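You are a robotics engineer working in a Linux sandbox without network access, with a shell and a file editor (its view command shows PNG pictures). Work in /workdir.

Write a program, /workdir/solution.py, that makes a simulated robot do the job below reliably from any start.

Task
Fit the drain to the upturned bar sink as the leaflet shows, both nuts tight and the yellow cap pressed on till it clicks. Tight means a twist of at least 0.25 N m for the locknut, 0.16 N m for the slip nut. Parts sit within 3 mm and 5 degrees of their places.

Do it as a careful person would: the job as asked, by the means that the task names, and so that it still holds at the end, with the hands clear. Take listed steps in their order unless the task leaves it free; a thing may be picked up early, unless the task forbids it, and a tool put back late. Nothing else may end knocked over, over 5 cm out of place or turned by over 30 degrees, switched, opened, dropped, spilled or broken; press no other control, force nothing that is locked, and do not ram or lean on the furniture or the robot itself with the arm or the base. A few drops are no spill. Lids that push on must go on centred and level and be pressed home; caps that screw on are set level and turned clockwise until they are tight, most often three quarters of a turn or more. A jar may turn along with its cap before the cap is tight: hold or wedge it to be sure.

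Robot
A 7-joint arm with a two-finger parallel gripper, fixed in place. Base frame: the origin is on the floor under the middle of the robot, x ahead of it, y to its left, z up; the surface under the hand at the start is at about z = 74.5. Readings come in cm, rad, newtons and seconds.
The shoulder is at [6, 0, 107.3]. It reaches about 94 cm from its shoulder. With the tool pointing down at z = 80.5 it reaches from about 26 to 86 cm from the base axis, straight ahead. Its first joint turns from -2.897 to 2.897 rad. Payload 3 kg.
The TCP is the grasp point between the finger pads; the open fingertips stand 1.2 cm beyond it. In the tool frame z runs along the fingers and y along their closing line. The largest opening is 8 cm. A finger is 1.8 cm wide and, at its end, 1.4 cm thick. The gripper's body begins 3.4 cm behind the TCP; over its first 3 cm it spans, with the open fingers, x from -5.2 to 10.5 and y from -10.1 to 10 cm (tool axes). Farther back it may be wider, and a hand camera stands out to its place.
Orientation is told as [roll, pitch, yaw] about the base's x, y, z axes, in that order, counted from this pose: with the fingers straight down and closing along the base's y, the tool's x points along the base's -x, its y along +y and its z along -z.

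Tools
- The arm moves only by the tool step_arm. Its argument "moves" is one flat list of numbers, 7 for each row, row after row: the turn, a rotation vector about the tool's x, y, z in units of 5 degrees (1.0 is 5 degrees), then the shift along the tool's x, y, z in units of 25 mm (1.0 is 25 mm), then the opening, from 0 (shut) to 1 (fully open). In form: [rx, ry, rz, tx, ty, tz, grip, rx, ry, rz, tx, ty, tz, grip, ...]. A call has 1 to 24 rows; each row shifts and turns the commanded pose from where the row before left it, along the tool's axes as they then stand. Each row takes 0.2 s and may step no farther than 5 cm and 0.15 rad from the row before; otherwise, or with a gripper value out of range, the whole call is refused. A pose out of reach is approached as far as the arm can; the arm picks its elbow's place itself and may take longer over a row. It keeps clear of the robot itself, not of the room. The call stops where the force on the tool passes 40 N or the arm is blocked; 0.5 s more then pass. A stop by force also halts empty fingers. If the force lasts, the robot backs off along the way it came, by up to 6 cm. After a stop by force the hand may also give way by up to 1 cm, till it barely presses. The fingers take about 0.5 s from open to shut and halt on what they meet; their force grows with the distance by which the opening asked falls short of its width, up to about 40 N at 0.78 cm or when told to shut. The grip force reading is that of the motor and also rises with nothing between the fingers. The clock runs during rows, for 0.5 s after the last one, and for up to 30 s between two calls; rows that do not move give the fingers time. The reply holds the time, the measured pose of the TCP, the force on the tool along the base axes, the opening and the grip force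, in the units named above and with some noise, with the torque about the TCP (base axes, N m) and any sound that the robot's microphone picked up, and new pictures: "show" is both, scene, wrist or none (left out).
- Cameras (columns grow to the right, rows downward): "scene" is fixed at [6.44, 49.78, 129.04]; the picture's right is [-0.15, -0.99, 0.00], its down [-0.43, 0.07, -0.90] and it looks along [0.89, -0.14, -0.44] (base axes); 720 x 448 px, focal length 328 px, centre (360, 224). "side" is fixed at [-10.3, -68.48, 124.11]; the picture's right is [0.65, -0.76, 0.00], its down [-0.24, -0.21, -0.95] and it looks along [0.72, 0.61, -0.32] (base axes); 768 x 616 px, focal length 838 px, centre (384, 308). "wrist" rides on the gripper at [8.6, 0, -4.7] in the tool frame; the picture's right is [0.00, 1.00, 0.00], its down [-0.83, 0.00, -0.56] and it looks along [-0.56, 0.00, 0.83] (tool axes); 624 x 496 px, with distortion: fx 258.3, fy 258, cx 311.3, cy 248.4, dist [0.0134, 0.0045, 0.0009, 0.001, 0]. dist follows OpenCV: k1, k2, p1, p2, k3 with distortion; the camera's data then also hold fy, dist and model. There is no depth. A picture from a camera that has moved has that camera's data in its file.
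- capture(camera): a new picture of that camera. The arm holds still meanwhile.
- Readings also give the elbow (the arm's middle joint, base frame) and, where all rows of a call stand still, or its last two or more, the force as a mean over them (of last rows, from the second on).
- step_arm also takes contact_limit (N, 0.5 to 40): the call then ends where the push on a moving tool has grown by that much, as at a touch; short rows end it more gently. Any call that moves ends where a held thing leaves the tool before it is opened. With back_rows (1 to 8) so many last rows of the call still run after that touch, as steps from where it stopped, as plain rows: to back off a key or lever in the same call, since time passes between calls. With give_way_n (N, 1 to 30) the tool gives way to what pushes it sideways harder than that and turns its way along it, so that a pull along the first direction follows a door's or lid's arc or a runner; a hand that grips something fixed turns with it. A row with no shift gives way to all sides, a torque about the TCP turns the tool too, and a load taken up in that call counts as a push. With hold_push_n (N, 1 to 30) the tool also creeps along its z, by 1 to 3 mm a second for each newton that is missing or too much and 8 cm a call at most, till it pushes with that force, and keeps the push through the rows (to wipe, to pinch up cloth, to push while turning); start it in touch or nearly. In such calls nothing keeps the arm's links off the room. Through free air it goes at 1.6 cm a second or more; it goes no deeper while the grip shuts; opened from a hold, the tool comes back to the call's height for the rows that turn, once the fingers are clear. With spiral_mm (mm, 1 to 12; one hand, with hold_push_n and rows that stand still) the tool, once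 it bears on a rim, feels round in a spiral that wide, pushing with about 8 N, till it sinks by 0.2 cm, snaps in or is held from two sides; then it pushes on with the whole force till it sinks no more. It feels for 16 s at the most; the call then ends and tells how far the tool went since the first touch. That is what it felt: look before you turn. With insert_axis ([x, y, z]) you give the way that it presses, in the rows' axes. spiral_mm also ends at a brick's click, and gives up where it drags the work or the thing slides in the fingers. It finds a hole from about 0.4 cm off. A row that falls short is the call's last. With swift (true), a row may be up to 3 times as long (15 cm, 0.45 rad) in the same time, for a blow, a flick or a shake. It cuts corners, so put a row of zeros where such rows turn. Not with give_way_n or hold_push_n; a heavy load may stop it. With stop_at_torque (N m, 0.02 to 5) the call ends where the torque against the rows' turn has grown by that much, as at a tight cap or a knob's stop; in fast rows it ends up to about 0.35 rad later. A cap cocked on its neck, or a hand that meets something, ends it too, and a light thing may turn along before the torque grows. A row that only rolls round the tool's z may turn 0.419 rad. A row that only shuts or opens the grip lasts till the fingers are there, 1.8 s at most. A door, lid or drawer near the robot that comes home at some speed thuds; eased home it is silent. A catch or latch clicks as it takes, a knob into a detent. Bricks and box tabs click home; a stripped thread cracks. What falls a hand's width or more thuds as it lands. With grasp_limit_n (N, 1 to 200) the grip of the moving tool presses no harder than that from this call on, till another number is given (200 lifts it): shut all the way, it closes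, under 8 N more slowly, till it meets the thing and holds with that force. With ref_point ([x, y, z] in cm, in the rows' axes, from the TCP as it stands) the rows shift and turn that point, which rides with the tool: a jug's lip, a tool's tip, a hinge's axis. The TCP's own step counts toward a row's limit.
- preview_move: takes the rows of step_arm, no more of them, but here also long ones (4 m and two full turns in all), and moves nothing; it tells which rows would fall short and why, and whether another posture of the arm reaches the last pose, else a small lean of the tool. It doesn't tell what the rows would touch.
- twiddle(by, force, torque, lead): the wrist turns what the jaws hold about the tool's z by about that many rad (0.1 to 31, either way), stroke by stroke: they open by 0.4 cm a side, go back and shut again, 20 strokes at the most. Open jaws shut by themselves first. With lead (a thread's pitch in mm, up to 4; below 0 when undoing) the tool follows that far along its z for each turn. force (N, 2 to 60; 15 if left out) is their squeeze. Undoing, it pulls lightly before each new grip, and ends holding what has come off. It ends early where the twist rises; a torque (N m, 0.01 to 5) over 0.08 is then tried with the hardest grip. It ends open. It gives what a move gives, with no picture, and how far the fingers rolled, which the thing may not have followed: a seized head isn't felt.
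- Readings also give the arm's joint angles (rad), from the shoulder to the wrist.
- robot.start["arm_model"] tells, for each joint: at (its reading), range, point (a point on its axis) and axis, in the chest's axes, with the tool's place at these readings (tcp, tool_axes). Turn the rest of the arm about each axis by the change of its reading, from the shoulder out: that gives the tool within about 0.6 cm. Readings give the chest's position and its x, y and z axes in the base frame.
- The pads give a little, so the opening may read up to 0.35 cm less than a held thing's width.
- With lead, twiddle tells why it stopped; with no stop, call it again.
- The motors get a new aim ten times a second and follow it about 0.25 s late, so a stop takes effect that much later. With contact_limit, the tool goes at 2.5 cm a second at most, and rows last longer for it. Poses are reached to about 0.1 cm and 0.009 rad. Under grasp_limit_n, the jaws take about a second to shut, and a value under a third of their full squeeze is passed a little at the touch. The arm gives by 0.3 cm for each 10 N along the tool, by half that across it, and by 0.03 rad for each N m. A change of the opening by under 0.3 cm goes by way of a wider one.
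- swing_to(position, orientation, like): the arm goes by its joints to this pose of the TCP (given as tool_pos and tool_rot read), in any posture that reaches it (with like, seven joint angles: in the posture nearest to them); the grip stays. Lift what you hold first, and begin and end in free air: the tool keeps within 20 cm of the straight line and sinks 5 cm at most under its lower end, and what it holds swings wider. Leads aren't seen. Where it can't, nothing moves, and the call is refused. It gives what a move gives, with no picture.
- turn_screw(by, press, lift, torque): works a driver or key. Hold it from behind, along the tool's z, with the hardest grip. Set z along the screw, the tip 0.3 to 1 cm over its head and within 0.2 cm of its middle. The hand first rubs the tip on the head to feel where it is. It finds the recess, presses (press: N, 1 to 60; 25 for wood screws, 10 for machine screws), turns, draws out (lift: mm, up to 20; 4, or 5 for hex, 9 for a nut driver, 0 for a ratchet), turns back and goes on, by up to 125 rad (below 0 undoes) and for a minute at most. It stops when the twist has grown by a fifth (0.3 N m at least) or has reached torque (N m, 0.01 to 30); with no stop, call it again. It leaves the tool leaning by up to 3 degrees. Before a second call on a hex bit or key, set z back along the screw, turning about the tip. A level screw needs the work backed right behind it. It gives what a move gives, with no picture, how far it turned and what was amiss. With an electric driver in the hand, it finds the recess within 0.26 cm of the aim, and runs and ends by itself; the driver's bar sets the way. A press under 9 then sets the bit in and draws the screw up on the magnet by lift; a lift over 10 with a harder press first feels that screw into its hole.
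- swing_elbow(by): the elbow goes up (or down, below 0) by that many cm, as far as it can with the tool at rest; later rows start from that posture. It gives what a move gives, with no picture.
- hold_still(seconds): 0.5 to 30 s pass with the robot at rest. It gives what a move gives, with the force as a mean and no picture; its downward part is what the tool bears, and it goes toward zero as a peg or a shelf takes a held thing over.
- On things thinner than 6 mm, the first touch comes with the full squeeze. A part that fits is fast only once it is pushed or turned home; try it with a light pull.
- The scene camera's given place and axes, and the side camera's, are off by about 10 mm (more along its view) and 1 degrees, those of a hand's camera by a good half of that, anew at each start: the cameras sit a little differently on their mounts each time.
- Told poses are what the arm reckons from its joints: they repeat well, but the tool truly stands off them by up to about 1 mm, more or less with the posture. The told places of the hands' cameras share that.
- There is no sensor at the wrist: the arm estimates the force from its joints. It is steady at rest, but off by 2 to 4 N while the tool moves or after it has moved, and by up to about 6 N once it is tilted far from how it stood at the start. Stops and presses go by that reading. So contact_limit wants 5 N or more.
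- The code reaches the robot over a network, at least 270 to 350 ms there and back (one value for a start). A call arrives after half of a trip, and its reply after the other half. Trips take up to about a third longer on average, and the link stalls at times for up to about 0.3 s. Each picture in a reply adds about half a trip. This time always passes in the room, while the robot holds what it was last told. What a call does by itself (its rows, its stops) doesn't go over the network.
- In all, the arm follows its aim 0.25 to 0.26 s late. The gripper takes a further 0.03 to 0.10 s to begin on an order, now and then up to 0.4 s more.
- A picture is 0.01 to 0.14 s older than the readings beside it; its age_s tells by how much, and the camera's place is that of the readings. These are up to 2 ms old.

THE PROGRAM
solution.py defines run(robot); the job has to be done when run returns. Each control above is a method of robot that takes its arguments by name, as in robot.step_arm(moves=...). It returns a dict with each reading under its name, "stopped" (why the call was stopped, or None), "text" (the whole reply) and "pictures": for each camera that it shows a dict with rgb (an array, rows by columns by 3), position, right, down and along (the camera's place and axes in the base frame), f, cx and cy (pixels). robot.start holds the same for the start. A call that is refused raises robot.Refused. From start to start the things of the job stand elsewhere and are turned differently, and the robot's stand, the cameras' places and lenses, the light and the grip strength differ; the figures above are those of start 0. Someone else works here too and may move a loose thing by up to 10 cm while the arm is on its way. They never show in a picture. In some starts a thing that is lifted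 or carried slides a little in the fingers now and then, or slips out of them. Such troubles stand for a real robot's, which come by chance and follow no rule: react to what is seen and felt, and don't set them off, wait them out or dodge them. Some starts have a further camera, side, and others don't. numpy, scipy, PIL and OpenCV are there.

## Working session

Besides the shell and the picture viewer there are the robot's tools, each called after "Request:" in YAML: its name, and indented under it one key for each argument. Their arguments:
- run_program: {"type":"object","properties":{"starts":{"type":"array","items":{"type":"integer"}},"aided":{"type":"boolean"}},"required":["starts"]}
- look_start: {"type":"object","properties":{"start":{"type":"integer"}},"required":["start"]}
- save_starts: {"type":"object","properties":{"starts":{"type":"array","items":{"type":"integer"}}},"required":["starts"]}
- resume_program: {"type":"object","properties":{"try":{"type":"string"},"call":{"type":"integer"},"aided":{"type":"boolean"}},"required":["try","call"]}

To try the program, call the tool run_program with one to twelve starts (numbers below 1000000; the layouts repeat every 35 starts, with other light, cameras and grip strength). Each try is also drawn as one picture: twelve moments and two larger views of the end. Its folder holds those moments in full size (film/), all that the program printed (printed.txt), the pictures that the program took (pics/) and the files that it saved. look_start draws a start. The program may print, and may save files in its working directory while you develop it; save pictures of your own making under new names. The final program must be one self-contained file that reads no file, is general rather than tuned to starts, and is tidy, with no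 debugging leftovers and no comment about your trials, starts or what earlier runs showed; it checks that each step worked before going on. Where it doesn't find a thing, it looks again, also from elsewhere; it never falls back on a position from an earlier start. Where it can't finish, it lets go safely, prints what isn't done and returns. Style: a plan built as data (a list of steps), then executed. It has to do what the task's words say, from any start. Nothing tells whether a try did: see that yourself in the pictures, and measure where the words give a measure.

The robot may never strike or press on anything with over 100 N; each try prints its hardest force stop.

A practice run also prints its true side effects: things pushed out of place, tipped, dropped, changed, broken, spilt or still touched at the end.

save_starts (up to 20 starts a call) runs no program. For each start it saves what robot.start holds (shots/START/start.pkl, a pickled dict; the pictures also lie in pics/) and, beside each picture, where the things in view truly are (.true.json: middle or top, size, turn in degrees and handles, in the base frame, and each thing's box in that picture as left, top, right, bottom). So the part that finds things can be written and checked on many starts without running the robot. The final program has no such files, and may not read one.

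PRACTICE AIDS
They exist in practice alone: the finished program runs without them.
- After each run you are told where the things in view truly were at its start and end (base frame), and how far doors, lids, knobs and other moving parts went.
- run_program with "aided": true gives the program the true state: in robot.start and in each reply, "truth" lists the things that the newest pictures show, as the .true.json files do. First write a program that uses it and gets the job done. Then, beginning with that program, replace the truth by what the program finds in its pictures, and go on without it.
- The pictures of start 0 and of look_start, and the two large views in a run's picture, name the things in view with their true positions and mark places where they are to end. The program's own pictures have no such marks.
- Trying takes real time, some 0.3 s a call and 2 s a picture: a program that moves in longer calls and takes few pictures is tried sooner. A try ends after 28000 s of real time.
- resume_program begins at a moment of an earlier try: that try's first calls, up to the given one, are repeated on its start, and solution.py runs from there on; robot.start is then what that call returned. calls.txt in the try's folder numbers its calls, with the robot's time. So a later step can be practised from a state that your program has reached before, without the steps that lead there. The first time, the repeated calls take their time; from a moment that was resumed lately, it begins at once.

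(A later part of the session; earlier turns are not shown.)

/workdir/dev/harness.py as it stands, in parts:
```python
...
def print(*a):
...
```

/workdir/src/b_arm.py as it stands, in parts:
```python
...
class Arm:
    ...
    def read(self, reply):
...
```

```bash
cd /workdir; cat src/i_scout.py src/c_room.py
```

```text
CALIBRATION = ((24, 0, 0, (0.3, 0)), (14, 0, 34, (-0.4, 0)), (14, -90, 0, (0, 0.2)), (22, -90, 34, (0.4, -0.3)),
               (15, 0, -15, (0, 0)), (14, 90, 0, (0.3, -0.3)), (22, 90, 34, (-0.4, -0.3)),
               (20, 180, 0, (-0.3, 0.1)), (14, 180, 45, (0, 0)))      # distance, yaw, tilt, off
SURVEY = ((2, 28), (-15, 32), (-21, 12), (-21, -12), (-14, -32), (6, -29))
WIDER_SURVEY = ((18, -36), (19, -15), (18, 4), (0, 0), (8, 22), (-2, 42), (-26, 36), (-28, 0),
                (-26, -36), (-4, -44), (-4, -18))


class Scout:
    """Keeps track of where the sink and the parts are."""

    def __init__(self, eye):
        self.eye, self.pilot = eye, eye.pilot
        self.sink = None
        self.fitted = {}                 # part -> its pose on the drain, in the sink's frame

    @property
    def room(self):
        return self.pilot.room

    def find_sink(self):
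        """Look round from high up, then go all round the drain."""
        self.pilot.room = None
        chain = self.pilot.chain
        for reach, bearing in ((40, 25), (40, -15), (40, 65), (55, 5), (55, 45), (40, -55), (40, 100)):
            heading = turn(Z * deg(bearing))
            self.pilot.travel(Pose(chain.shoulder + heading @ [reach, 0, 11], heading @ DOWN))
            overview = self.eye.shoot()
            rough = spot_sink(overview)
            if rough and rough.quality > 0.6 and rough.evidence > 120:
                break
        else:
            raise Setback("the sink is not to be seen")
        self.settle_on(rough.pose)
        views, drain = [], self.sink(3 * Z)
        for vantage in CALIBRATION:
            tool = self.eye.vantage(drain, *vantage)[0]
            if self.eye.usable(tool, drain + Z):
                self.pilot.travel(tool)
                views.append(self.eye.shoot())
        found = calibrate(views, self.eye.trim, self.sink) if len(views) > 3 else None
        if not found or found.quality < 0.6:
            self.eye.trim[:] = 0
            raise Setback("the sink could not be measured")
        self.settle_on(found.pose)
        self.room.leaflet = spot_leaflet([overview] + views, self.sink) or self.room.leaflet

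    def settle_on(self, sink):
        self.sink = Pose(sink.p, align(sink.axis, Z) @ sink.R).at_height(SINK)
        self.pilot.room = Room(self.sink.at_height(0))

    def sink_in(self, view):
        """The sink's pose as this picture has it, by its pads and label."""
        look = replace(BARE_SINK, shape=Shape(lines=MARKINGS.lines, solids=((0, 2.6, 0, self.room.stack - SINK),)))
        if WASHER not in self.fitted:
            bare = Shape(BARE_DRAIN.rims[:2], BARE_DRAIN.walls[:1], MARKINGS.lines, BARE_DRAIN.solids)
            look = replace(look, shape=bare)
        spread = (0.3, 0.3, 0.1, 0.001, 0.001, 0.03)
        found = fit([view], look, self.sink, spread, (8, 5, 3, 2, 2))
        for wide in (1.0, 2.5):
            if found.quality < 0.6:
                rough = home_in([view], look, self.sink, (wide, wide, 0.05, 0, 0, 0.06 * wide), (12, 8, 6, 4, 2, 1))
                found = best_of([found, fit([view], look, rough, spread)])
        if found.quality < 0.4:
            raise Setback("the sink is not where it was")
        self.sink = found.pose.at_height(SINK)
        if norm((self.sink.p - self.room.jig.p)[:2]) > 0.8:
            self.room.jig = self.sink.at_height(0)
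        return found.pose

    def survey(self, places, distance=32):
        views = (self.eye.look_at(np.r_[place, self.room.ground(place)], distance, slant=0) for place in places)
        return list(filter(None, views))

    def in_jig(self, places):
        return self.room.jig(np.c_[places, np.zeros(len(places))])[:, :2]

    def everywhere(self):
        return self.in_jig(grid(np.arange(-34, 28, 0.6), np.arange(-50, 50, 0.6)))

    def find_parts(self):
        """Note where the parts lie; those not seen now are searched for when they are wanted."""
        views = self.survey(self.in_jig(SURVEY))
        for part in PARTS:
            for found in candidates(views, self.room, part, self.everywhere())[:1]:
                self.room.parts[part] = found.pose

    def inspect(self, part, guess):
        """The part's pose from two close views about the guess, or None if it is not there."""
        on_drain, guesses = self.room.on_axis(guess(part.middle)), [guess]
        if on_drain:
            heights = np.arange(SEATS[part].rest, SEATS[part].entry + 0.5, 1.2)
            guesses += [Pose(self.sink.at_height(z).p, guess.R) for z in heights]
        if part not in self.fitted:
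            self.room.parts[part] = guess
        views, misses = [], []
        while len(views) < 2:
            view = self.eye.look_at(guess(part.middle), 15 + part.height / 2, deg(45 if on_drain else 15),
                                    views + misses, part)
            if not view:
                return None
            if on_drain:
                view.screen = (DRAIN_AND_PIPE if part is SLIP_NUT else BARE_DRAIN), self.sink_in(view).p
            found = fit_widely(views + [view], part, guesses)
            if fit([view], part, found.pose, (0.05,) * 3 + (0.02,) * 3).quality > 0.45:
                views.append(view)
                guesses = guesses + [found.pose]
            else:
                misses.append(view)
                if len(misses) > len(views) + (2 if on_drain else 0):
                    return None
        if found.pose(part.middle)[2] > SINK - 1 and found.quality < 0.56:     # pads and label can mimic a part
            return None
        if not on_drain:
            found = grounded(views, self.room, part, found)
            if not self.room.could_carry(found.pose(part.hull)):
                return None
            self.recheck_neighbours(views, part)
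        self.room.parts[part] = found.pose
        return found.pose

    def recheck_neighbours(self, views, part):
        """Follow up other parts close by that have been moved."""
        here = self.room.parts[part].p
        for other, pose in list(self.room.parts.items()):
            if other is not part and norm(pose.p - here) < 14 and fit(views, other, pose).quality < 0.3:
                for found in candidates(views, self.room, other, self.around(pose.p))[:1]:
                    if found.quality > 0.55:
                        self.room.parts[other] = found.pose

    @staticmethod
    def around(point):
        return point[:2] + grid(*[np.arange(-15, 15, 0.6)] * 2)

    def locate(self, part):
        """The part's pose: where it was last seen, or else near by, or else anywhere."""
        last = self.room.parts.get(part)
        pose = self.inspect(part, last) if last else None
        rounds = [(self.in_jig(SURVEY), 32, self.everywhere()), (self.in_jig(WIDER_SURVEY), 30, self.everywhere())]
        if last:
            aside = self.in_jig(np.array([[0, 6], [0, -6]])) - self.room.jig.p[:2]
            rounds.insert(0, (last.p[:2] + aside, 28, self.around(last.p)))
        for places, distance, spots in rounds:
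            if pose:
                break
            self.room.parts.pop(part, None)
            for found in candidates(self.survey(places, distance), self.room, part, spots)[:3]:
                pose = pose or self.inspect(part, found.pose)
        pose = pose or self.inspect(part, self.sink.at_height(SEATS[part].rest))
        if not pose:
            self.room.parts.pop(part, None)
            raise Failure(f"the {part.name} is nowhere to be seen")
        return pose


# ---------------------------------------------------------------- what the hand must keep clear of

@dataclass(frozen=True)
class Block:
    """A box, rounded about its own z axis."""
    pose: Pose
    half: tuple
    rounding: float = 0.0

    def distance(self, points):
        d = np.abs((points - self.pose.p) @ self.pose.R) - self.half
        dx, dy = d[:, 0] + self.rounding, d[:, 1] + self.rounding
        side = (np.hypot(np.maximum(dx, 0), np.maximum(dy, 0))
                + np.minimum(np.maximum(dx, dy), 0) - self.rounding)
        return (np.hypot(np.maximum(side, 0), np.maximum(d[:, 2], 0))
                + np.minimum(np.maximum(side, d[:, 2]), 0))


PEGS = ((-7.5, 19.0), (2.0, 19.0))       # in the jig's frame, whose origin is under the drain
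BOWL = ((10.5, 5.0), (10.1, 1.2), (9.2, 0.0))     # its half width, up to so far under its bottom


class Room:
    """The table, the jig with the sink, the leaflet and the parts seen so far."""

    def __init__(self, jig):
        self.jig = jig
        self.leaflet = jig @ Pose(-3 * X)    # the frame of LEAFLET; on the safe side until it is measured
        self.stack = DRAIN               # the top of what has been fitted
        self.parts = {}                  # part -> its pose, for those that lie about
        cells = jig(grid(*[np.arange(-34.95, 35, 0.1)] * 2, [TABLE + 0.5]))
        tops = [np.where(block.distance(cells) < 0, block.pose.p[2] + block.half[2], TABLE)
                for block in self.supports()]
        self.heights = np.max(tops, 0).reshape(700, 700)

    @contextmanager
    def supposing(self, without, stack=None):
        """The room as it will be with some parts gone, and with more fitted."""
        before = self.parts, self.stack
        self.parts = {part: pose for part, pose in self.parts.items() if part not in without}
        self.stack = stack or self.stack
        try:
            yield
        finally:
            self.parts, self.stack = before

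    def stand(self, u, v, half_u, half_v, top, rounding=0.0):
        middle = Pose(np.array([u, v, (TABLE + top) / 2]))
        return Block(self.jig @ middle, (half_u, half_v, (top - TABLE) / 2), rounding)

    def supports(self):
        return [self.stand(0, 0, 13.5, 31, BOARD), self.stand(0, 0, 13.0, 13.0, BOARD + 1.2),
                *(self.stand(0, 0, half, half, SINK - under, 3.5) for half, under in BOWL),
                self.stand(0, 0, 3.6, 3.6, BOSS, 3.6),
                *(self.stand(u, v, r, r, top, r) for u, v in PEGS for r, top in ((2.6, PEG), (2.17, PEG + 0.15)))]

    def obstacles(self, but=None):
        leaflet = self.leaflet @ Pose(np.array([30.2, 30.0, 84.8]), turn(deg(30) * Y))
        return [self.stand(0, 0, 2.4, 2.4, min(self.stack, DRAIN + 1.0), 2.4),
                self.stand(0, 0, 1.9, 1.9, self.stack, 1.9), Block(leaflet, (7.0, 29.0, 16.0)),
                *(Block(pose @ Pose(part.middle), (part.radius, part.radius, part.height / 2), part.radius)
                  for part, pose in self.parts.items() if part is not but)]

    def ground(self, spots):
        """The height of what would carry a thing at each of these places (x, y)."""
        cells = ((spots - self.jig.p[:2]) @ self.jig.R[:2, :2] + 35) / 0.1
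        return self.heights[tuple(np.moveaxis(np.clip(cells, 0, 699).astype(int), -1, 0))]

    def gaps(self, points, but=None):
        """How far each point is from everything but that part."""
        blocks = self.supports() + self.obstacles(but)
        return np.min([points[:, 2] - TABLE] + [block.distance(points) for block in blocks], 0)

    def gap(self, points, but=None):
        return self.gaps(points, but).min()

    def could_carry(self, points):
        """Whether a thing with these points neither floats nor is sunk, and is no drawing on the leaflet."""
        gap = np.min([points[:, 2] - TABLE] + [block.distance(points) for block in self.supports()])
        u, v, _ = self.leaflet.inverse(points.mean(0))
        return -1.3 < gap < 2.0 and not (u > 19 and v > 8)

    def on_axis(self, point):
        """Whether a point is over the flat round the drain."""
        return norm((point - self.jig.p)[:2]) < 2.5

    def in_sight(self, eye, points):
        """Which of the points the sink does not hide from the eye."""
        ray = points + np.linspace(0.04, 0.6, 12)[:, None, None] * (eye - points)
        return (ray[..., 2] > self.ground(ray[..., :2]) - 1.5).all(0)
```

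```bash
cd /workdir; cat src/g_find.py src/h_pilot.py
```

```text
# ---------------------------------------------------------------- finding things in pictures

def likeness(views, part, places, turns):
    """How like the part's colour the pictures are where it would be, for n poses; 0 to 1."""
    total, count = np.zeros(len(places)), np.zeros(len(places))
    core = circle(*part.core, part.core[0] / 2)[0]
    for view in views:
        for some in batches(len(places), 4000):
            some = some[view.sees(places[some] + turns[some] @ part.middle)]
            points = core @ turns[some].transpose(0, 2, 1) + places[some, None]
            pixels = view.project(points)
            off = (((sample(view.hues, pixels) - part.tint[0]) / part.tint[1]) ** 2).sum(-1)
            free = view.shows(points, pixels)
            total[some] += (free / (1 + off ** 2)).sum(1)
            count[some] += free.sum(1)
    return total / np.maximum(count, 1)


def merit(views, part, places, turns, slack, spacing):
    """Edges and colour together, for n poses."""
    scores, colour = np.zeros(len(places)), likeness(views, part, places, turns)
    likely = np.flatnonzero(colour > 0.12)
    scores[likely] = support(views, part.shape, places[likely], turns[likely], slack, spacing)
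    return scores * (0.4 + 0.6 * colour)


def peaks(places, scores, count, apart):
    """Indices of the best scores that lie apart."""
    scores, best = scores.copy(), []
    while len(best) < count and len(scores) and scores.max() > 0.03:
        best.append(scores.argmax())
        scores[np.linalg.norm(places - places[best[-1]], axis=1) < apart] = 0
    return best


def varied(part, pose, x):
    """The pose shifted by x[:3] and turned by x[3:], in the part's own axes and about its middle."""
    return pose.turned(pose.R @ x[3:], pose(part.middle)).shifted(pose.R @ x[:3])


def home_in(views, part, pose, spread, slacks=(4, 3, 2, 2, 1)):
    """Draw poses round the guess, and narrow down on the best of them."""
    random = np.random.default_rng(0)
    mean, root = np.zeros(6), np.diag(spread)
    for slack in slacks:
        x = mean + random.standard_normal((400, 6)) @ root.T
        x[0] = mean
        turns = pose.R @ Rotation.from_rotvec(x[:, 3:]).as_matrix()
        places = pose(part.middle + x[:, :3]) - turns @ part.middle
        best = x[np.argsort(-merit(views, part, places, turns, slack, part.radius / 4))[:20]]
        mean = best[:8].mean(0)
        root = np.linalg.cholesky(np.cov(best.T) + np.diag((0.08 * np.array(spread)) ** 2 + 1e-9))
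    return varied(part, pose, mean)


@dataclass(frozen=True)
class Fit:
    pose: Pose
    quality: float                       # the share of the edges found, less for a wrong colour
    evidence: float                      # edges found against edges missed


def fit(views, part, guess, spread=(0.3, 0.3, 0.3, 0.15, 0.15, 0.15), reaches=(4, 3, 2, 2, 2)):
    x, found = refine(views, lambda x: [(part.shape, varied(part, guess, x))], spread, reaches)
    pose = varied(part, guess, x)
    found = found * min(1, 0.3 + 1.2 * likeness(views, part, pose.p[None], pose.R[None])[0])
    return Fit(pose, found.sum() / (len(found) + 4), float((found - 0.4).sum()))


def upended(part, pose):
    return pose.turned(pose.R[:, 0] * math.pi, pose(part.middle))


def best_of(fits):
    return max(fits, key=lambda one: one.evidence)


def fit_widely(views, part, guesses):
    """The best fit near any of the guesses, with the part either way up."""
    swing = 0.4 / max(part.radius, part.height / 2)
    spread = (0.4, 0.4, 0.3, swing, swing, 0.25 * part.flats)
    if not part.either_way_up:
        guesses = guesses + [upended(part, guess) for guess in guesses]
    found = best_of(fit(views, part, start) for guess in guesses
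                    for start in (guess, home_in(views, part, guess, spread)))
    if part.either_way_up and found.pose.axis[2] < 0:
        return replace(found, pose=upended(part, found.pose))
    return found


def grounded(views, room, part, found):
    """The fit, corrected to lie flat on the ground if that agrees with the pictures."""
    up, middle = Z * np.sign(found.pose.axis[2]), found.pose(part.middle)
    height = room.ground(part.hull[:, :2] + middle[:2]).max() + part.height / 2
    if angle(found.pose.axis, up) > deg(8) or abs(middle[2] - height) > 0.8:
        return found
    level = align(found.pose.axis, up) @ found.pose.R
    guess = Pose(np.r_[middle[:2], height] - level @ part.middle, level)
    flat = fit(views, part, guess, (0.3, 0.3, 0.03, 0.002, 0.002, 0.1), (8, 5, 3, 2, 2))
    return flat if flat.quality > 0.85 * found.quality else found


def lowered(room, part, spots, attitude):
    """The height of the part's middle when it is let down, so turned, over each spot."""
    hull = (part.hull - part.middle) @ attitude.T
    return np.concatenate([(room.ground(spots[some, None] + hull[:, :2]) - hull[:, 2]).max(1)
                           for some in batches(len(spots), 1000)])


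def resting_poses(room, part, spots, attitude):
    """Places and turns of the part lying at the spots, flat or leaning on a step."""
    heights, turns = lowered(room, part, spots, attitude), np.tile(attitude, (len(spots), 1, 1))
    astride = np.flatnonzero(heights - room.ground(spots) > ((part.hull - part.middle) @ attitude[2]).max() + 0.2)
    if part.height < part.radius:
        for tilt, way in grid(np.radians([8, 15, 22, 29, 36, 43]), np.radians(np.arange(0, 360, 45))):
            leaning = turn(room.jig.R @ [math.cos(way), math.sin(way), 0] * tilt) @ attitude
            lower = lowered(room, part, spots[astride], leaning)
            better = lower < heights[astride]
            heights[astride[better]], turns[astride[better]] = lower[better], leaning
    return np.c_[spots, heights] - turns @ part.middle, turns


def attitudes(part, fallen):
    """How the part may lie: the right way up, or else on its head or its side."""
    if not fallen:
        return [turn(Z * deg(a)) for a in ((0, 20, 40) if part.flats else (0,))]
    sides = [turn(Z * deg(a)) @ turn(X * math.pi / 2) for a in range(0, 180, 15)]
    return ([] if part.either_way_up else [turn(X * math.pi)]) + ([] if part.thin else sides)


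def candidates(views, room, part, spots):
    """Fits of the part at the most likely of the spots, best first."""
    for other, pose in room.parts.items():
        if other is not part:
            spots = spots[np.linalg.norm(spots - pose(other.middle)[:2], axis=1) > other.radius + 0.5]
    fits = []
    for fallen in (False, True):
        poses = [resting_poses(room, part, spots, attitude) for attitude in attitudes(part, fallen)]
        if poses and not any(one.quality > 0.65 and one.evidence > 40 for one in fits):
            places, turns = (np.concatenate(column) for column in zip(*poses))
            scores = merit(views, part, places, turns, 3, part.radius / 4)
            for k in peaks(places + turns @ part.middle, scores, 3, 2.5):
                found = fit_widely(views, part, [Pose(places[k], turns[k])])
                if found.quality > 0.42 and room.could_carry(found.pose(part.hull)):
                    fits.append(found)
    return sorted(fits, key=lambda one: -one.evidence)


def spot_sink(view):
    """The best fit of the sink in its jig to one picture, or None."""
    spots = grid(np.arange(-10, 95, 0.7), np.arange(-90, 90, 0.7), [SINK])
    level = np.tile(np.eye(3), (len(spots), 1, 1))
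    grey = likeness([view], SINK_IN_JIG, spots, level) > 0.5
    spots, level = spots[grey], level[grey]
    spots = spots[peaks(spots, support([view], MARKINGS_ROUND, spots, level, 2, 0.6), 25, 1.0)]
    if not len(spots):
        return None
    yaws = np.array([turn(Z * deg(a)) for a in range(0, 360, 4)])
    places, turns = np.repeat(spots, len(yaws), 0), np.tile(yaws, (len(spots), 1, 1))
    best = merit([view], SINK_IN_JIG, places, turns, 3, 0.8).argmax()
    return fit([view], SINK_IN_JIG, Pose(places[best], turns[best]), (0.5, 0.5, 0.5, 0.005, 0.005, 0.05))


def spot_leaflet(views, sink):
    """The frame in which the leaflet's foot and top edge lie as in LEAFLET, or None."""
    shifts, yaws = grid(np.arange(-9, 9, 0.25), np.radians(np.arange(-8, 9))).T
    places, turns = sink(shifts[:, None] * X), sink.R @ Rotation.from_rotvec(yaws[:, None] * Z).as_matrix()
    scores = support(views, LEAFLET, places, turns, 2, 1.0)
    return Pose(places[scores.argmax()], turns[scores.argmax()]).at_height(0) if scores.max() > 0.42 else None


def calibrate(views, trim, guess):
    """Find the sink, and how the camera truly sits (trim), from pictures all round the drain."""
    marks = np.vstack([np.array(MARKINGS.lines)[:, 0], Z * 4])
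    seen = []
    for view in views:
        alone = home_in([view], BARE_SINK, guess, (1.0, 1.0, 0.7, 0.01, 0.01, 0.03), (12, 8, 6, 4, 3, 2, 1))
        seen.append(view.project(alone(marks)))
        view.maps.clear()

    def scene(x):
        trim[:] = x[4:]
        return [(BARE_SINK.shape, guess.turned(Z * x[3], guess.p).shifted(x[:3]))]

    def misfit(x):
        points = scene(x)[0][1](marks)
        return np.r_[np.ravel([view.project(points) - pixels for view, pixels in zip(views, seen)]) / 2, x / spread]

    spread = np.array([1.5, 1.5, 1.0, 0.05, 0.5, 0.5, 0.5, 0.01, 0.01, 0.01])
    rough = least_squares(misfit, np.zeros(10), loss="cauchy", f_scale=2.0, x_scale=spread).x
    x, found = refine(views, lambda x: scene(rough + x), spread, (6, 4, 3, 3, 2, 2, 2))
    return Fit(scene(rough + x)[0][1], found.mean(), float((found - 0.45).sum()))


# ---------------------------------------------------------------- moving about and looking

class Pilot:
    """Finds the hand a clear way through the room, and drives it."""

    def __init__(self, arm):
        self.arm, self.chain = arm, arm.chain
        self.room = None

    def leeway(self, tool):
        """What the arm has to spare at this pose, in reach and between its links and the room; 0 if nothing."""
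        q = self.chain.solve(tool, 0.15)
        if q is None or q[3] > 2.8 or q[5] < (-0.15 if abs(q[4]) < 1.2 else 0.5):
            return 0.0
        return min(30 * (q[3] - STRAIGHT) ** 2, self.room.gap(self.chain.links(q)) - LINK)

    def reaches(self, *poses):
        return all(self.leeway(tool) > 1.3 for tool in poses)

    def body(self):
        """Points on the hand and on what it holds, in the tool's frame."""
        points = hand_points(self.arm.width)
        return np.vstack([points, self.arm.hold(self.arm.held.hull)]) if self.arm.held else points

    def raised(self, pose, height):
        """The pose lifted to a height, and drawn in or turned as far as it takes; with its joint angles."""
        for righted, yaw, inward in grid((0, 1), (0, 0.4, -0.4), (0, 2, 4, 7, 10)):
            lifted = pose.turned(righted * rotvec(align(pose.axis, -Z)) + yaw * Z, pose.p)
            lifted = lifted.at_height(max(height, pose.p[2]))
            lifted = lifted.shifted(inward * unit((self.chain.shoulder - pose.p) * [1, 1, 0]))
            q = self.chain.solve(lifted, 0.05)
            if q is not None:
                return lifted, q
        return None

    def sweep(self, a, qa, b, qb):
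        """Poses and joint angles from a to b, evenly in the joints."""
        off_a, off_b = self.chain.forward(qa)[0].inverse @ a, self.chain.forward(qb)[0].inverse @ b
        twist = rotvec(off_a.R.T @ off_b.R)
        poses, postures, last = [a], [qa], None
        for share in np.linspace(0, 1, math.ceil(np.abs(qb - qa).sum() / 0.02) + 2):
            q = qa + share * (qb - qa)
            off = Pose(off_a.p + share * (off_b.p - off_a.p), off_a.R @ turn(share * twist))
            pose = self.chain.forward(q)[0] @ off
            if len(poses[-1].towards(pose)) > 1:
                poses.append(last[0])
                postures.append(last[1])
            last = pose, q
        return poses + [b], postures + [qb]

    def route(self, goal):
        """The lowest clear way: up, across and down."""
        body, here, ways = self.body(), self.arm.pose, []
        enough = min(2.0, self.room.gap(here(body)) - 0.2, self.room.gap(goal(body)) - 0.2) if self.room else 0
        for height in (0, 88, 94, 100, 106, 112):
            start, end = self.raised(here, height), self.raised(goal, height)
            if start and end:
                across, postures = self.sweep(*start, *end)
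                path = here.towards(start[0]) + across + [end[0]] + end[0].towards(goal)
                if not self.room:
                    return path
                fine = [pose for a, b in zip([here] + path, path) for pose in a.towards(b, 2.0, 0.1)]
                gap = min(self.room.gap(np.vstack([pose(body) for pose in fine])),
                          self.room.gap(np.vstack([self.chain.links(q) for q in postures])) - LINK)
                if gap >= enough:
                    return path
                ways.append((gap, path))
        gap, path = max(ways, key=lambda way: way[0], default=(-1, None))
        if gap < min(0.5, enough):
            raise Setback("there is no clear way for the hand")
        return path

    def travel(self, goal):
        for _ in range(2):
            self.arm.follow(self.route(goal), all_the_way=False)
            if norm(self.arm.pose.p - goal.p) < 0.6 and norm(rotvec(self.arm.pose.R.T @ goal.R)) < 0.04:
                return
            self.untangle()
        raise Setback("the arm fell short")

    def untangle(self):
        """Go up high and take a plain posture there, with all joints far from their ends."""
        arm = self.arm
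        heading = turn(Z * self.chain.bearing(arm.pose.p))
        plain = Pose(self.chain.shoulder + heading @ [50, 0, 14], heading @ DOWN)
        for goal in (arm.pose.shifted(Z * 8), Pose(plain.p, arm.pose.R)):
            arm.follow(arm.pose.towards(goal), all_the_way=False)
        arm.read(arm.robot.swing_to(position=plain.p.tolist(),
                                    orientation=Rotation.from_matrix(plain.R @ DOWN).as_euler("xyz").tolist(),
                                    like=self.chain.solve(plain).tolist()))


class Eye:
    """Takes the wrist camera to where it sees a place."""

    def __init__(self, pilot):
        self.pilot, self.arm = pilot, pilot.arm
        self.mount = self.arm.pose.inverse @ camera_pose(self.arm.robot.start["pictures"]["wrist"])
        self.trim = np.zeros(6)

    def shoot(self):
        picture = self.arm.robot.capture(camera="wrist")["pictures"]["wrist"]
        return View(picture, camera_pose(picture) @ self.mount.inverse, self.arm.width, self.trim, self.pilot.room)

    def vantage(self, target, distance, yaw, tilt, off):
        """The tool's pose that shows the target at off from the picture's middle, and the ray to it."""
        attitude = turn(Z * (self.arm.chain.bearing(target) + deg(yaw))) @ DOWN @ turn(Y * deg(tilt))
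        ray = attitude @ self.mount.R @ unit([*off, 1])
        return Pose(target - distance * ray - attitude @ self.mount.p, attitude), ray

    def usable(self, tool, target, but=None):
        room, eye = self.pilot.room, tool(self.mount.p)
        sight = np.linspace(target + (7.0 if room.on_axis(target) else 3.5) * unit(eye - target), eye, 14)
        return room.gap(tool(hand_points(8))) > 2.5 and room.gap(sight, but) > 0.8 and self.pilot.leeway(tool) > 4.0

    def look_at(self, target, distance, slant=deg(15), earlier=(), but=None):
        """A picture of the target, from about that slant and from elsewhere than the earlier views; or None."""
        options = []
        for yaw, tilt, farther in grid(range(-105, 200, 30), (-15, 0, 17, 34, 50), (0, 0.3, 0.7)):
            for off in ((0, 0), (0.45, -0.1), (-0.45, -0.1), (0, -0.45), (0, 0.35)):
                tool, ray = self.vantage(target, distance * (1 + farther), yaw, tilt, off)
                apart = min([angle(ray, target - view.eye.p) for view in earlier] + [deg(35) + slant / 2])
                cost = (0.15 * norm(rotvec(self.arm.pose.R.T @ tool.R)) + abs(angle(ray, -Z) - slant)
                        + 0.4 * norm(off) + 1.2 * farther - 2.5 * apart)
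                options.append((cost, tool))
        for _, tool in sorted(options, key=lambda option: option[0]):
            if self.usable(tool, target, but):
                self.pilot.travel(tool)
                return self.shoot()
        return None
```

```bash
cd /workdir; grep -n "SINK\b.*=\|^TABLE\|^BOARD\|^PEG\|^DRAIN" src/*.py | head; cat > dev/err.py <<'E'
import sys,re,ast,numpy as np
rows=[]
for d in sys.argv[1:]:
    txt=open(d+'/out.txt').read()
    m=re.search(r'calib (\d+) q (\S+) (\[.*?\]) (\[.*?\]) (\[.*?\])',txt)
    if not m: continue
    p,t,trim=(np.array(ast.literal_eval(m[i])) for i in (3,4,5))
    ins=[(l,np.array(ast.literal_eval(re.search(r'ERR (\[.*?\])',l)[1]))) for l in txt.split('\n') if 'inspect' in l and 'ERR' in l and 'NONE' not in l]
    low=np.array([e for l,e in ins if float(re.search(r'\[[-\d.]+, [-\d.]+, ([\d.]+)\]',l)[1])<82 and np.abs(e).max()<0.6])
    hi=np.array([e for l,e in ins if float(re.search(r'\[[-\d.]+, [-\d.]+, ([\d.]+)\]',l)[1])>82 and np.abs(e).max()<0.6])
    rows.append(np.r_[p[:2]-t[:2],p[2],np.median(low,0),np.median(hi,0)])
    print(d[5:],m[1],m[2],np.round(rows[-1],2),trim[:3])
R=np.array(rows); print(R.mean(0).round(2),R.std(0).round(3)); print(np.corrcoef(R[:,2],R[:,5])[0,1],np.corrcoef(R[:,2],R[:,8])[0,1])
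E
python3 dev/err.py runs/04[678]_start* runs/050_start*
```

```text
src/a_head.py:21:TABLE = 74.5
src/a_head.py:22:BOARD = TABLE + 1.2
src/a_head.py:23:PEG = BOARD + 0.8                        # the shoulder of a peg, on which a ring lies
src/a_head.py:24:SINK = BOARD + 10.35                     # the sink's bottom, which faces up
src/a_head.py:27:DRAIN = BOSS + 3.58                      # the drain's mouth
src/c_room.py:21:PEGS = ((-7.5, 19.0), (2.0, 19.0))       # in the jig's frame, whose origin is under the drain
src/f_parts.py:46:DRAIN_AND_PIPE = BARE_DRAIN + Shape(solids=((0.0, 1.5, 4.0, 12.6),))
src/f_parts.py:48:PEG_TOPS = Shape(lines=sum((polygon([tuple(p) for p in circle(2.2, PEG + 0.15 - SINK, 1.1)[0] + [u, v, 0]])
src/f_parts.py:51:BARE_SINK = Part("sink", MARKINGS + BARE_DRAIN, 4.0, 0.0, (5.8, 0.0), ((0.02, 0.0, 0.0), (0.15, 0.2, 2.0)))
src/f_parts.py:52:SINK_IN_JIG = replace(BARE_SINK, shape=BARE_SINK.shape + PEG_TOPS)
046_start700 7 0.86 [-3.000e-02  4.000e-02  8.604e+01 -0.000e+00  4.000e-02 -5.000e-02
 -2.000e-02  5.000e-02 -7.000e-02] [ 0.31 -0.14 -0.58]
046_start701 7 0.90 [ 0.000e+00 -4.000e-02  8.606e+01  0.000e+00 -6.000e-02 -2.000e-02
 -1.000e-02 -5.000e-02 -6.000e-02] [ 0.15 -0.16  0.81]
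046_start702 7 0.92 [-5.000e-02  1.000e-01  8.607e+01  1.000e-02  6.000e-02  1.000e-02
  2.000e-02  6.000e-02 -5.000e-02] [0.91 0.74 0.35]
046_start703 7 0.87 [-1.200e-01  8.000e-02  8.597e+01 -1.400e-01  9.000e-02 -8.000e-02
 -1.200e-01  1.200e-01 -9.000e-02] [ 0.19 -0.12 -0.46]
046_start704 8 0.90 [ 3.000e-02 -4.000e-02  8.608e+01  0.000e+00 -4.000e-02  0.000e+00
  1.000e-02 -3.000e-02 -1.000e-02] [-0.09  0.1   0.83]
046_start705 7 0.87 [-6.000e-02 -3.000e-02  8.608e+01 -8.000e-02 -2.000e-02 -1.000e-02
 -6.000e-02 -4.000e-02 -2.000e-02] [ 0.19 -0.66  1.59]
046_start706 7 0.86 [-7.000e-02 -2.000e-02  8.603e+01 -4.000e-02 -5.000e-02 -1.000e-02
 -5.000e-02 -4.000e-02 -6.000e-02] [-0.61 -0.29 -0.97]
046_start707 7 0.93 [-1.000e-02 -3.000e-02  8.604e+01  2.000e-02 -9.000e-02 -3.000e-02
  2.000e-02 -8.000e-02 -4.000e-02] [ 0.23 -0.23 -0.65]
046_start708 7 0.91 [-5.0e-02 -2.0e-02  8.6e+01 -2.0e-02 -4.0e-02 -4.0e-02 -3.0e-02 -3.0e-02
 -1.0e-01] [-0.01  0.06 -0.42]
047_start709 7 0.93 [ 1.000e-02 -3.000e-02  8.607e+01  4.000e-02  2.000e-02  1.000e-02
  6.000e-02  0.000e+00 -3.000e-02] [-0.4   0.06 -0.08]
047_start710 7 0.92 [ 0.000e+00 -8.000e-02  8.602e+01  1.000e-01 -2.000e-02 -4.000e-02
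  4.000e-02 -6.000e-02 -6.000e-02] [0.27 0.19 1.55]
047_start711 8 0.87 [ 2.000e-02 -1.000e-02  8.607e+01  0.000e+00  1.000e-02 -2.000e-02
  1.000e-02 -3.000e-02 -4.000e-02] [ 0.19 -0.16  0.69]
047_start712 8 0.90 [ 2.000e-02  5.000e-02  8.605e+01 -1.000e-02  5.000e-02 -5.000e-02
  2.000e-02  6.000e-02 -6.000e-02] [-0.37  0.05  0.61]
047_start713 8 0.89 [-5.000e-02  1.000e-01  8.607e+01 -4.000e-02  1.200e-01 -2.000e-02
 -4.000e-02  1.000e-01 -3.000e-02] [-0.18  0.01 -0.23]
047_start714 7 0.86 [-2.000e-02 -1.000e-02  8.602e+01 -1.000e-02 -4.000e-02 -5.000e-02
 -2.000e-02 -3.000e-02 -6.000e-02] [ 0.37  0.07 -0.65]
047_start715 8 0.87 [ 1.000e-01  8.000e-02  8.609e+01  8.000e-02  1.200e-01 -0.000e+00
  9.000e-02  1.200e-01 -2.000e-02] [-0.29 -0.    0.32]
047_start716 7 0.93 [ 0.000e+00  1.300e-01  8.604e+01  2.000e-02  1.000e-01 -5.000e-02
 -1.000e-02  9.000e-02 -4.000e-02] [ 0.41 -0.27 -1.42]
047_start717 7 0.92 [ 3.000e-02 -2.000e-02  8.605e+01  6.000e-02 -2.000e-02 -2.000e-02
  2.000e-02 -2.000e-02 -3.000e-02] [ 0.1  -0.13 -1.27]
048_start718 7 0.90 [ 2.000e-01 -8.000e-02  8.607e+01  1.500e-01 -6.000e-02  2.000e-02
  2.000e-01 -1.000e-01 -4.000e-02] [ 0.07  0.25 -1.81]
048_start719 7 0.90 [ 7.000e-02 -4.000e-02  8.605e+01  4.000e-02 -4.000e-02 -1.000e-02
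  8.000e-02 -5.000e-02 -7.000e-02] [ 0.06 -0.39  0.16]
048_start720 7 0.87 [ 0.000e+00 -5.000e-02  8.605e+01 -3.000e-02 -2.000e-02 -3.000e-02
  1.000e-02 -1.000e-02 -6.000e-02] [0.18 0.26 0.05]
048_start721 8 0.91 [-1.000e-02 -5.000e-02  8.601e+01 -1.000e-02 -6.000e-02 -4.000e-02
 -3.000e-02 -6.000e-02 -8.000e-02] [ 0.39  0.23 -0.89]
048_start722 7 0.90 [ 4.000e-02  2.000e-02  8.595e+01 -0.000e+00  3.000e-02 -4.000e-02
  3.000e-02  6.000e-02 -1.100e-01] [-0.16 -0.43 -0.68]
048_start723 8 0.89 [-2.000e-02  6.000e-02  8.603e+01 -2.000e-02  2.000e-02 -1.000e-02
 -2.000e-02  4.000e-02 -8.000e-02] [ 0.19  0.19 -0.3 ]
048_start724 7 0.87 [-2.000e-02 -3.000e-02  8.611e+01 -5.000e-02  0.000e+00  2.000e-02
 -5.000e-02  3.000e-02  1.000e-02] [ 0.25 -0.31 -0.98]
048_start725 7 0.87 [ 1.000e-02  3.000e-02  8.606e+01 -1.000e-02 -2.000e-02 -1.000e-02
  2.000e-02  3.000e-02 -6.000e-02] [-0.12 -0.24 -0.19]
048_start726 8 0.92 [ 7.00e-02 -2.00e-02  8.61e+01  9.00e-02  0.00e+00  0.00e+00  6.00e-02
 -2.00e-02 -0.00e+00] [0.38 0.21 0.57]
050_start726 8 0.92 [ 7.00e-02 -1.00e-02  8.61e+01  9.00e-02  0.00e+00  0.00e+00  7.00e-02
 -2.00e-02 -1.00e-02] [0.37 0.22 0.56]
050_start727 8 0.90 [-4.000e-02  1.000e-02  8.609e+01 -4.000e-02  0.000e+00  2.000e-02
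 -5.000e-02  1.000e-02 -1.000e-02] [-0.25  0.16  0.17]
050_start728 7 0.90 [ 6.000e-02  7.000e-02  8.608e+01  5.000e-02  2.000e-02  2.000e-02
  6.000e-02  4.000e-02 -0.000e+00] [-0.06 -0.1  -1.3 ]
050_start729 8 0.92 [-4.000e-02 -1.000e-02  8.602e+01 -5.000e-02 -1.000e-02 -3.000e-02
 -4.000e-02 -1.000e-02 -8.000e-02] [-0.39  0.69 -0.29]
050_start730 7 0.91 [ 8.000e-02 -1.000e-01  8.597e+01  3.000e-02 -1.000e-01 -5.000e-02
  5.000e-02 -6.000e-02 -9.000e-02] [ 0.29 -0.39  0.23]
050_start731 8 0.90 [-6.000e-02  1.000e-02  8.603e+01 -4.000e-02  2.000e-02 -4.000e-02
 -4.000e-02  0.000e+00 -6.000e-02] [-0.16  0.18  0.52]
050_start732 8 0.89 [ 0.000e+00 -2.000e-02  8.602e+01  0.000e+00 -4.000e-02 -2.000e-02
  2.000e-02 -2.000e-02 -8.000e-02] [-0.08 -0.21 -0.39]
050_start733 7 0.87 [-1.000e-02 -8.000e-02  8.589e+01 -1.000e-02 -1.600e-01 -1.700e-01
 -3.000e-02 -7.000e-02 -1.300e-01] [ 0.31  0.38 -0.21]
050_start734 8 0.90 [ 3.000e-02  4.000e-02  8.606e+01  1.000e-02  2.000e-02 -2.000e-02
  3.000e-02  3.000e-02 -3.000e-02] [0.28 0.59 0.18]
[ 1.000e-02 -0.000e+00  8.604e+01  1.000e-02 -0.000e+00 -2.000e-02
  1.000e-02 -0.000e+00 -5.000e-02] [0.057 0.055 0.045 0.054 0.059 0.035 0.055 0.056 0.032]
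0.8587727647870564 0.9094170554624901
```

```bash
cd /workdir; python3 - <<'E'
import re,ast,glob,numpy as np
R=[]
for d in sorted(glob.glob('runs/04[0-8]_start*')+glob.glob('runs/050_start*')):
    try: txt=open(d+'/out.txt').read()
    except: continue
    m=re.search(r'calib (\d+) q (\S+) (\[.*?\])',txt)
    if not m: continue
    z=ast.literal_eval(m[3])[2]
    i=txt.find('take rubber gasket')
    t=re.search(r'\. step_ (\[.*?\]) F (\[.*?\]).*TOUCH',txt[i:i+600])
    j=txt.rfind('let go yellow cap')
    c=re.findall(r'\. step_ (\[.*?\]) F (\[.*?\]).*TOUCH',txt[j:])
    k=txt.rfind('let go slip nut')
    s=re.findall(r'\. step_ (\[.*?\]) F (\[.*?\]).*TOUCH',txt[k-200:k])
    g=lambda x:ast.literal_eval(x)[2]
    R.append([z,g(t[1]) if t else np.nan,g(c[0][0]) if c else np.nan,g(s[-1][0]) if s else np.nan]); print(d[5:],R[-1])
R=np.array(R)
for k in (1,2,3):
    ok=np.isfinite(R[:,k])&(np.abs(R[:,k]-np.nanmedian(R[:,k]))<0.25); print(k,ok.sum(),R[ok,k].mean().round(3),R[ok,k].std().round(3),np.corrcoef(R[ok,0],R[ok,k])[0,1].round(2),np.polyfit(R[ok,0],R[ok,k],1)[0].round(2))
E
```

```text
040_start43 [86.1, 77.91, nan, nan]
040_start50 [86.11, 77.93, 100.43, nan]
040_start52 [86.0, 77.89, 100.3, nan]
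040_start54 [86.04, 77.84, 100.31, nan]
040_start56 [86.03, 77.9, 100.36, nan]
040_start57 [86.04, nan, 100.36, nan]
040_start58 [86.01, 77.79, 100.28, nan]
040_start59 [86.01, nan, nan, nan]
041_start60 [86.14, 77.99, 77.99, nan]
041_start61 [85.89, 77.88, 100.3, nan]
041_start62 [86.07, 77.93, 100.4, nan]
041_start63 [86.03, 77.86, 100.32, nan]
041_start64 [86.02, 77.88, nan, nan]
041_start66 [86.04, nan, 100.35, nan]
041_start67 [86.1, nan, 100.41, nan]
041_start68 [86.07, 77.95, nan, nan]
041_start69 [86.04, 77.9, nan, nan]
046_start700 [86.04, 77.93, nan, nan]
046_start701 [86.06, 77.91, 100.34, nan]
046_start702 [86.07, 77.91, nan, nan]
046_start703 [85.97, 77.84, 100.33, nan]
046_start704 [86.08, 77.93, 100.39, nan]
046_start705 [86.08, 77.87, nan, nan]
046_start706 [86.03, nan, 100.35, nan]
046_start707 [86.04, nan, nan, nan]
046_start708 [86.0, nan, nan, nan]
047_start709 [86.07, nan, 100.35, 98.65]
047_start710 [86.02, 77.87, 100.35, nan]
047_start711 [86.07, 77.91, nan, nan]
047_start712 [86.05, 77.91, nan, nan]
047_start713 [86.07, 77.91, 100.4, 98.77]
047_start714 [86.02, 77.88, nan, nan]
047_start715 [86.09, 77.94, nan, nan]
047_start716 [86.04, nan, nan, nan]
047_start717 [86.05, 77.88, nan, 97.97]
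048_start718 [86.07, 77.91, 100.4, nan]
048_start719 [86.05, 77.89, nan, nan]
048_start720 [86.05, 77.86, nan, nan]
048_start721 [86.01, nan, 100.34, nan]
048_start722 [85.95, nan, nan, nan]
048_start723 [86.03, 77.87, 100.33, nan]
048_start724 [86.11, nan, nan, nan]
048_start725 [86.06, 77.87, 100.36, nan]
048_start726 [86.1, 77.89, 100.39, nan]
050_start726 [86.1, 77.89, nan, nan]
050_start727 [86.09, 77.92, 100.38, nan]
050_start728 [86.08, 77.94, nan, nan]
050_start729 [86.02, 77.85, 100.32, nan]
050_start730 [85.97, 77.92, 100.41, nan]
050_start731 [86.03, 77.87, 100.36, nan]
050_start732 [86.02, 77.89, nan, nan]
050_start733 [85.89, 77.83, 100.41, nan]
050_start734 [86.06, 77.88, 100.35, nan]
1 41 77.893 0.036 0.57 0.42
2 29 100.358 0.038 0.37 0.27
3 2 98.71 0.06 nan 0.57
numpy/lib/_function_base_impl.py:3065: RuntimeWarning: invalid value encountered in divide
  c /= stddev[:, None]
numpy/lib/_function_base_impl.py:3066: RuntimeWarning: invalid value encountered in divide
  c /= stddev[None, :]
<stdin>:19: RankWarning: Polyfit may be poorly conditioned
```

```bash
cd /workdir; cat dev/state.py; sed -n 1,98p src/d_view.py | grep -n "class View" -A32; grep -n "def refine" -A42 src/e_shape.py
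```

```text
# offline: rebuild a Job from a logged view
exec(open('/workdir/dev/vis.py').read())
BY={p.name:p for p in PARTS}
class R: pass
def job_at(run,call):
    L=pickle.load(open(f'/workdir/runs/{run}/log.pkl','rb')); e=[e for e in L if e['call']<=call][-1]
    r=R(); r.start=pickle.load(open(f"/workdir/shots/{int(run.split('start')[1])%35}/start.pkl",'rb')); job=Job(r)
    job.eye.mount=Pose(*e['tool']).inverse@camera_pose(e['pic'])
    job.pilot.room=Room(Pose(*e['jig'])); job.scout.sink=Pose(*e['sink']); job.room.stack=e['stack']; job.eye.trim[:]=e['trim']
    job.room.parts={BY[k]:Pose(*v) for k,v in e['parts'].items()}; job.scout.fitted={BY[k]:Pose(*v) for k,v in e['fitted'].items()}
    job.arm.pose=Pose(*e['tool']); job.arm.width=e['width']; job.arm.held=BY.get(e['held']); job.arm.hold=e['hold'] and Pose(*e['hold'])
    return job,L
def view_of(e,job):
    return View({**e['pic'],'rgb':cv2.imdecode(e['png'],1)[...,::-1]},Pose(*e['tool']),e['width'],e['trim'],job.room)
22:class View:
23-    """A picture of the wrist camera, with its lens, its place and its edges."""
24-
25-    def __init__(self, picture, tool, width, trim, room=None):
26-        self.picture, self.tool, self.trim, self.room = picture, tool, trim, room
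27-        self.told = camera_pose(picture)
28-        self.rgb = np.ascontiguousarray(picture["rgb"])
29-        self.size = np.array(self.rgb.shape[1::-1])
30-        r, g, b = cv2.split(cv2.GaussianBlur(np.sqrt(self.rgb.astype(np.float32) + 8), (0, 0), 0.8))
31-        grey = (r + g + b) / 3
32-        self.tones = cv2.merge([grey, 1.2 * (r - g), 1.2 * (g - b)])
33-        self.hues = 2 * np.log(cv2.merge([r / g, g / b, grey / np.median(grey)]))
34-        self.free = np.pad(np.ones(self.size[::-1] - 8, bool), 4)
35-        self.maps = {}
36-        self.screen = None               # a shape that hides what is behind it, and its origin
37-        for finger in finger_points(width):
38-            self.blank(tool(finger))
39-
40-    def blank(self, points):
41-        """Leave out what these points, as a solid, hide."""
42-        hidden = np.zeros(self.free.shape, np.uint8)
43-        cv2.fillConvexPoly(hidden, cv2.convexHull(self.project(points).astype(np.int32)), 1)
44-        self.free &= cv2.dilate(hidden, np.ones((7, 7), np.uint8)) == 0
45-
46-    @property
47-    def eye(self):
48-        return self.told @ Pose(self.trim[:3], turn(self.trim[3:6]))
49-
50-    def project(self, points):
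51-        eye, lens = self.eye, self.picture
52-        local = (points - eye.p) @ eye.R
53-        depth = np.maximum(local[..., 2], 0.3)
54-        x, y = np.clip(local[..., 0] / depth, -3, 3), np.clip(local[..., 1] / depth, -3, 3)
112:def refine(views, scene, spread, reaches=(5, 3, 3, 2, 2, 2)):
113-    """Least squares on the edges.  scene(x) gives the shapes with their poses for the
114-    unknowns x, which are about 0 with the given spread.  Returns x and, for each bit
115-    of edge, how clearly it was found in its place."""
116-    spread = np.array(spread, float)
117-    x = np.zeros(len(spread))
118-    for reach in reaches:
119-        marks, offsets, clears = [], [], []
120-        for k, (shape, pose) in enumerate(scene(x)):
121-            for view in views:
122-                *all_of, seen = drawn(view, shape, pose.p[None], pose.R[None], 0.2)
123-                points, pixels, normals = (v[seen] for v in all_of)
124-                if len(points) and view.sees(pose.p[None])[0]:
125-                    offset, clear = nearest_edges(view, pixels, normals, reach)
126-                    marks.append((k, view, points, pixels, normals))
127-                    offsets.append(offset)
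128-                    clears.append(clear)
129-        if not marks:
130-            return x, np.zeros(0)
131-        offset, clear = np.concatenate(offsets), np.concatenate(clears)
132-        columns = []
133-        for small in np.eye(len(x)) * 1e-3:
134-            moved = scene(x + small)
135-            columns.append(np.concatenate([((view.project(moved[k][1](points)) - pixels) * normals).sum(1) / 1e-3
136-                                           for k, view, points, pixels, normals in marks]))
137-        jacobian, step = np.array(columns).T, np.zeros(len(x))
138-        for scale in (reach / 2, reach / 3, reach / 4, reach / 4):
139-            weighted = jacobian.T * (0.3 * clear / (1 + ((offset - jacobian @ step) / scale) ** 2))
140-            step = np.linalg.solve(weighted @ jacobian + np.diag(spread ** -2), weighted @ offset - x / spread ** 2)
141-        x = x + step
142-    scene(x)
143-    return x, clear * (np.abs(offset - jacobian @ step) < 1.0)
```

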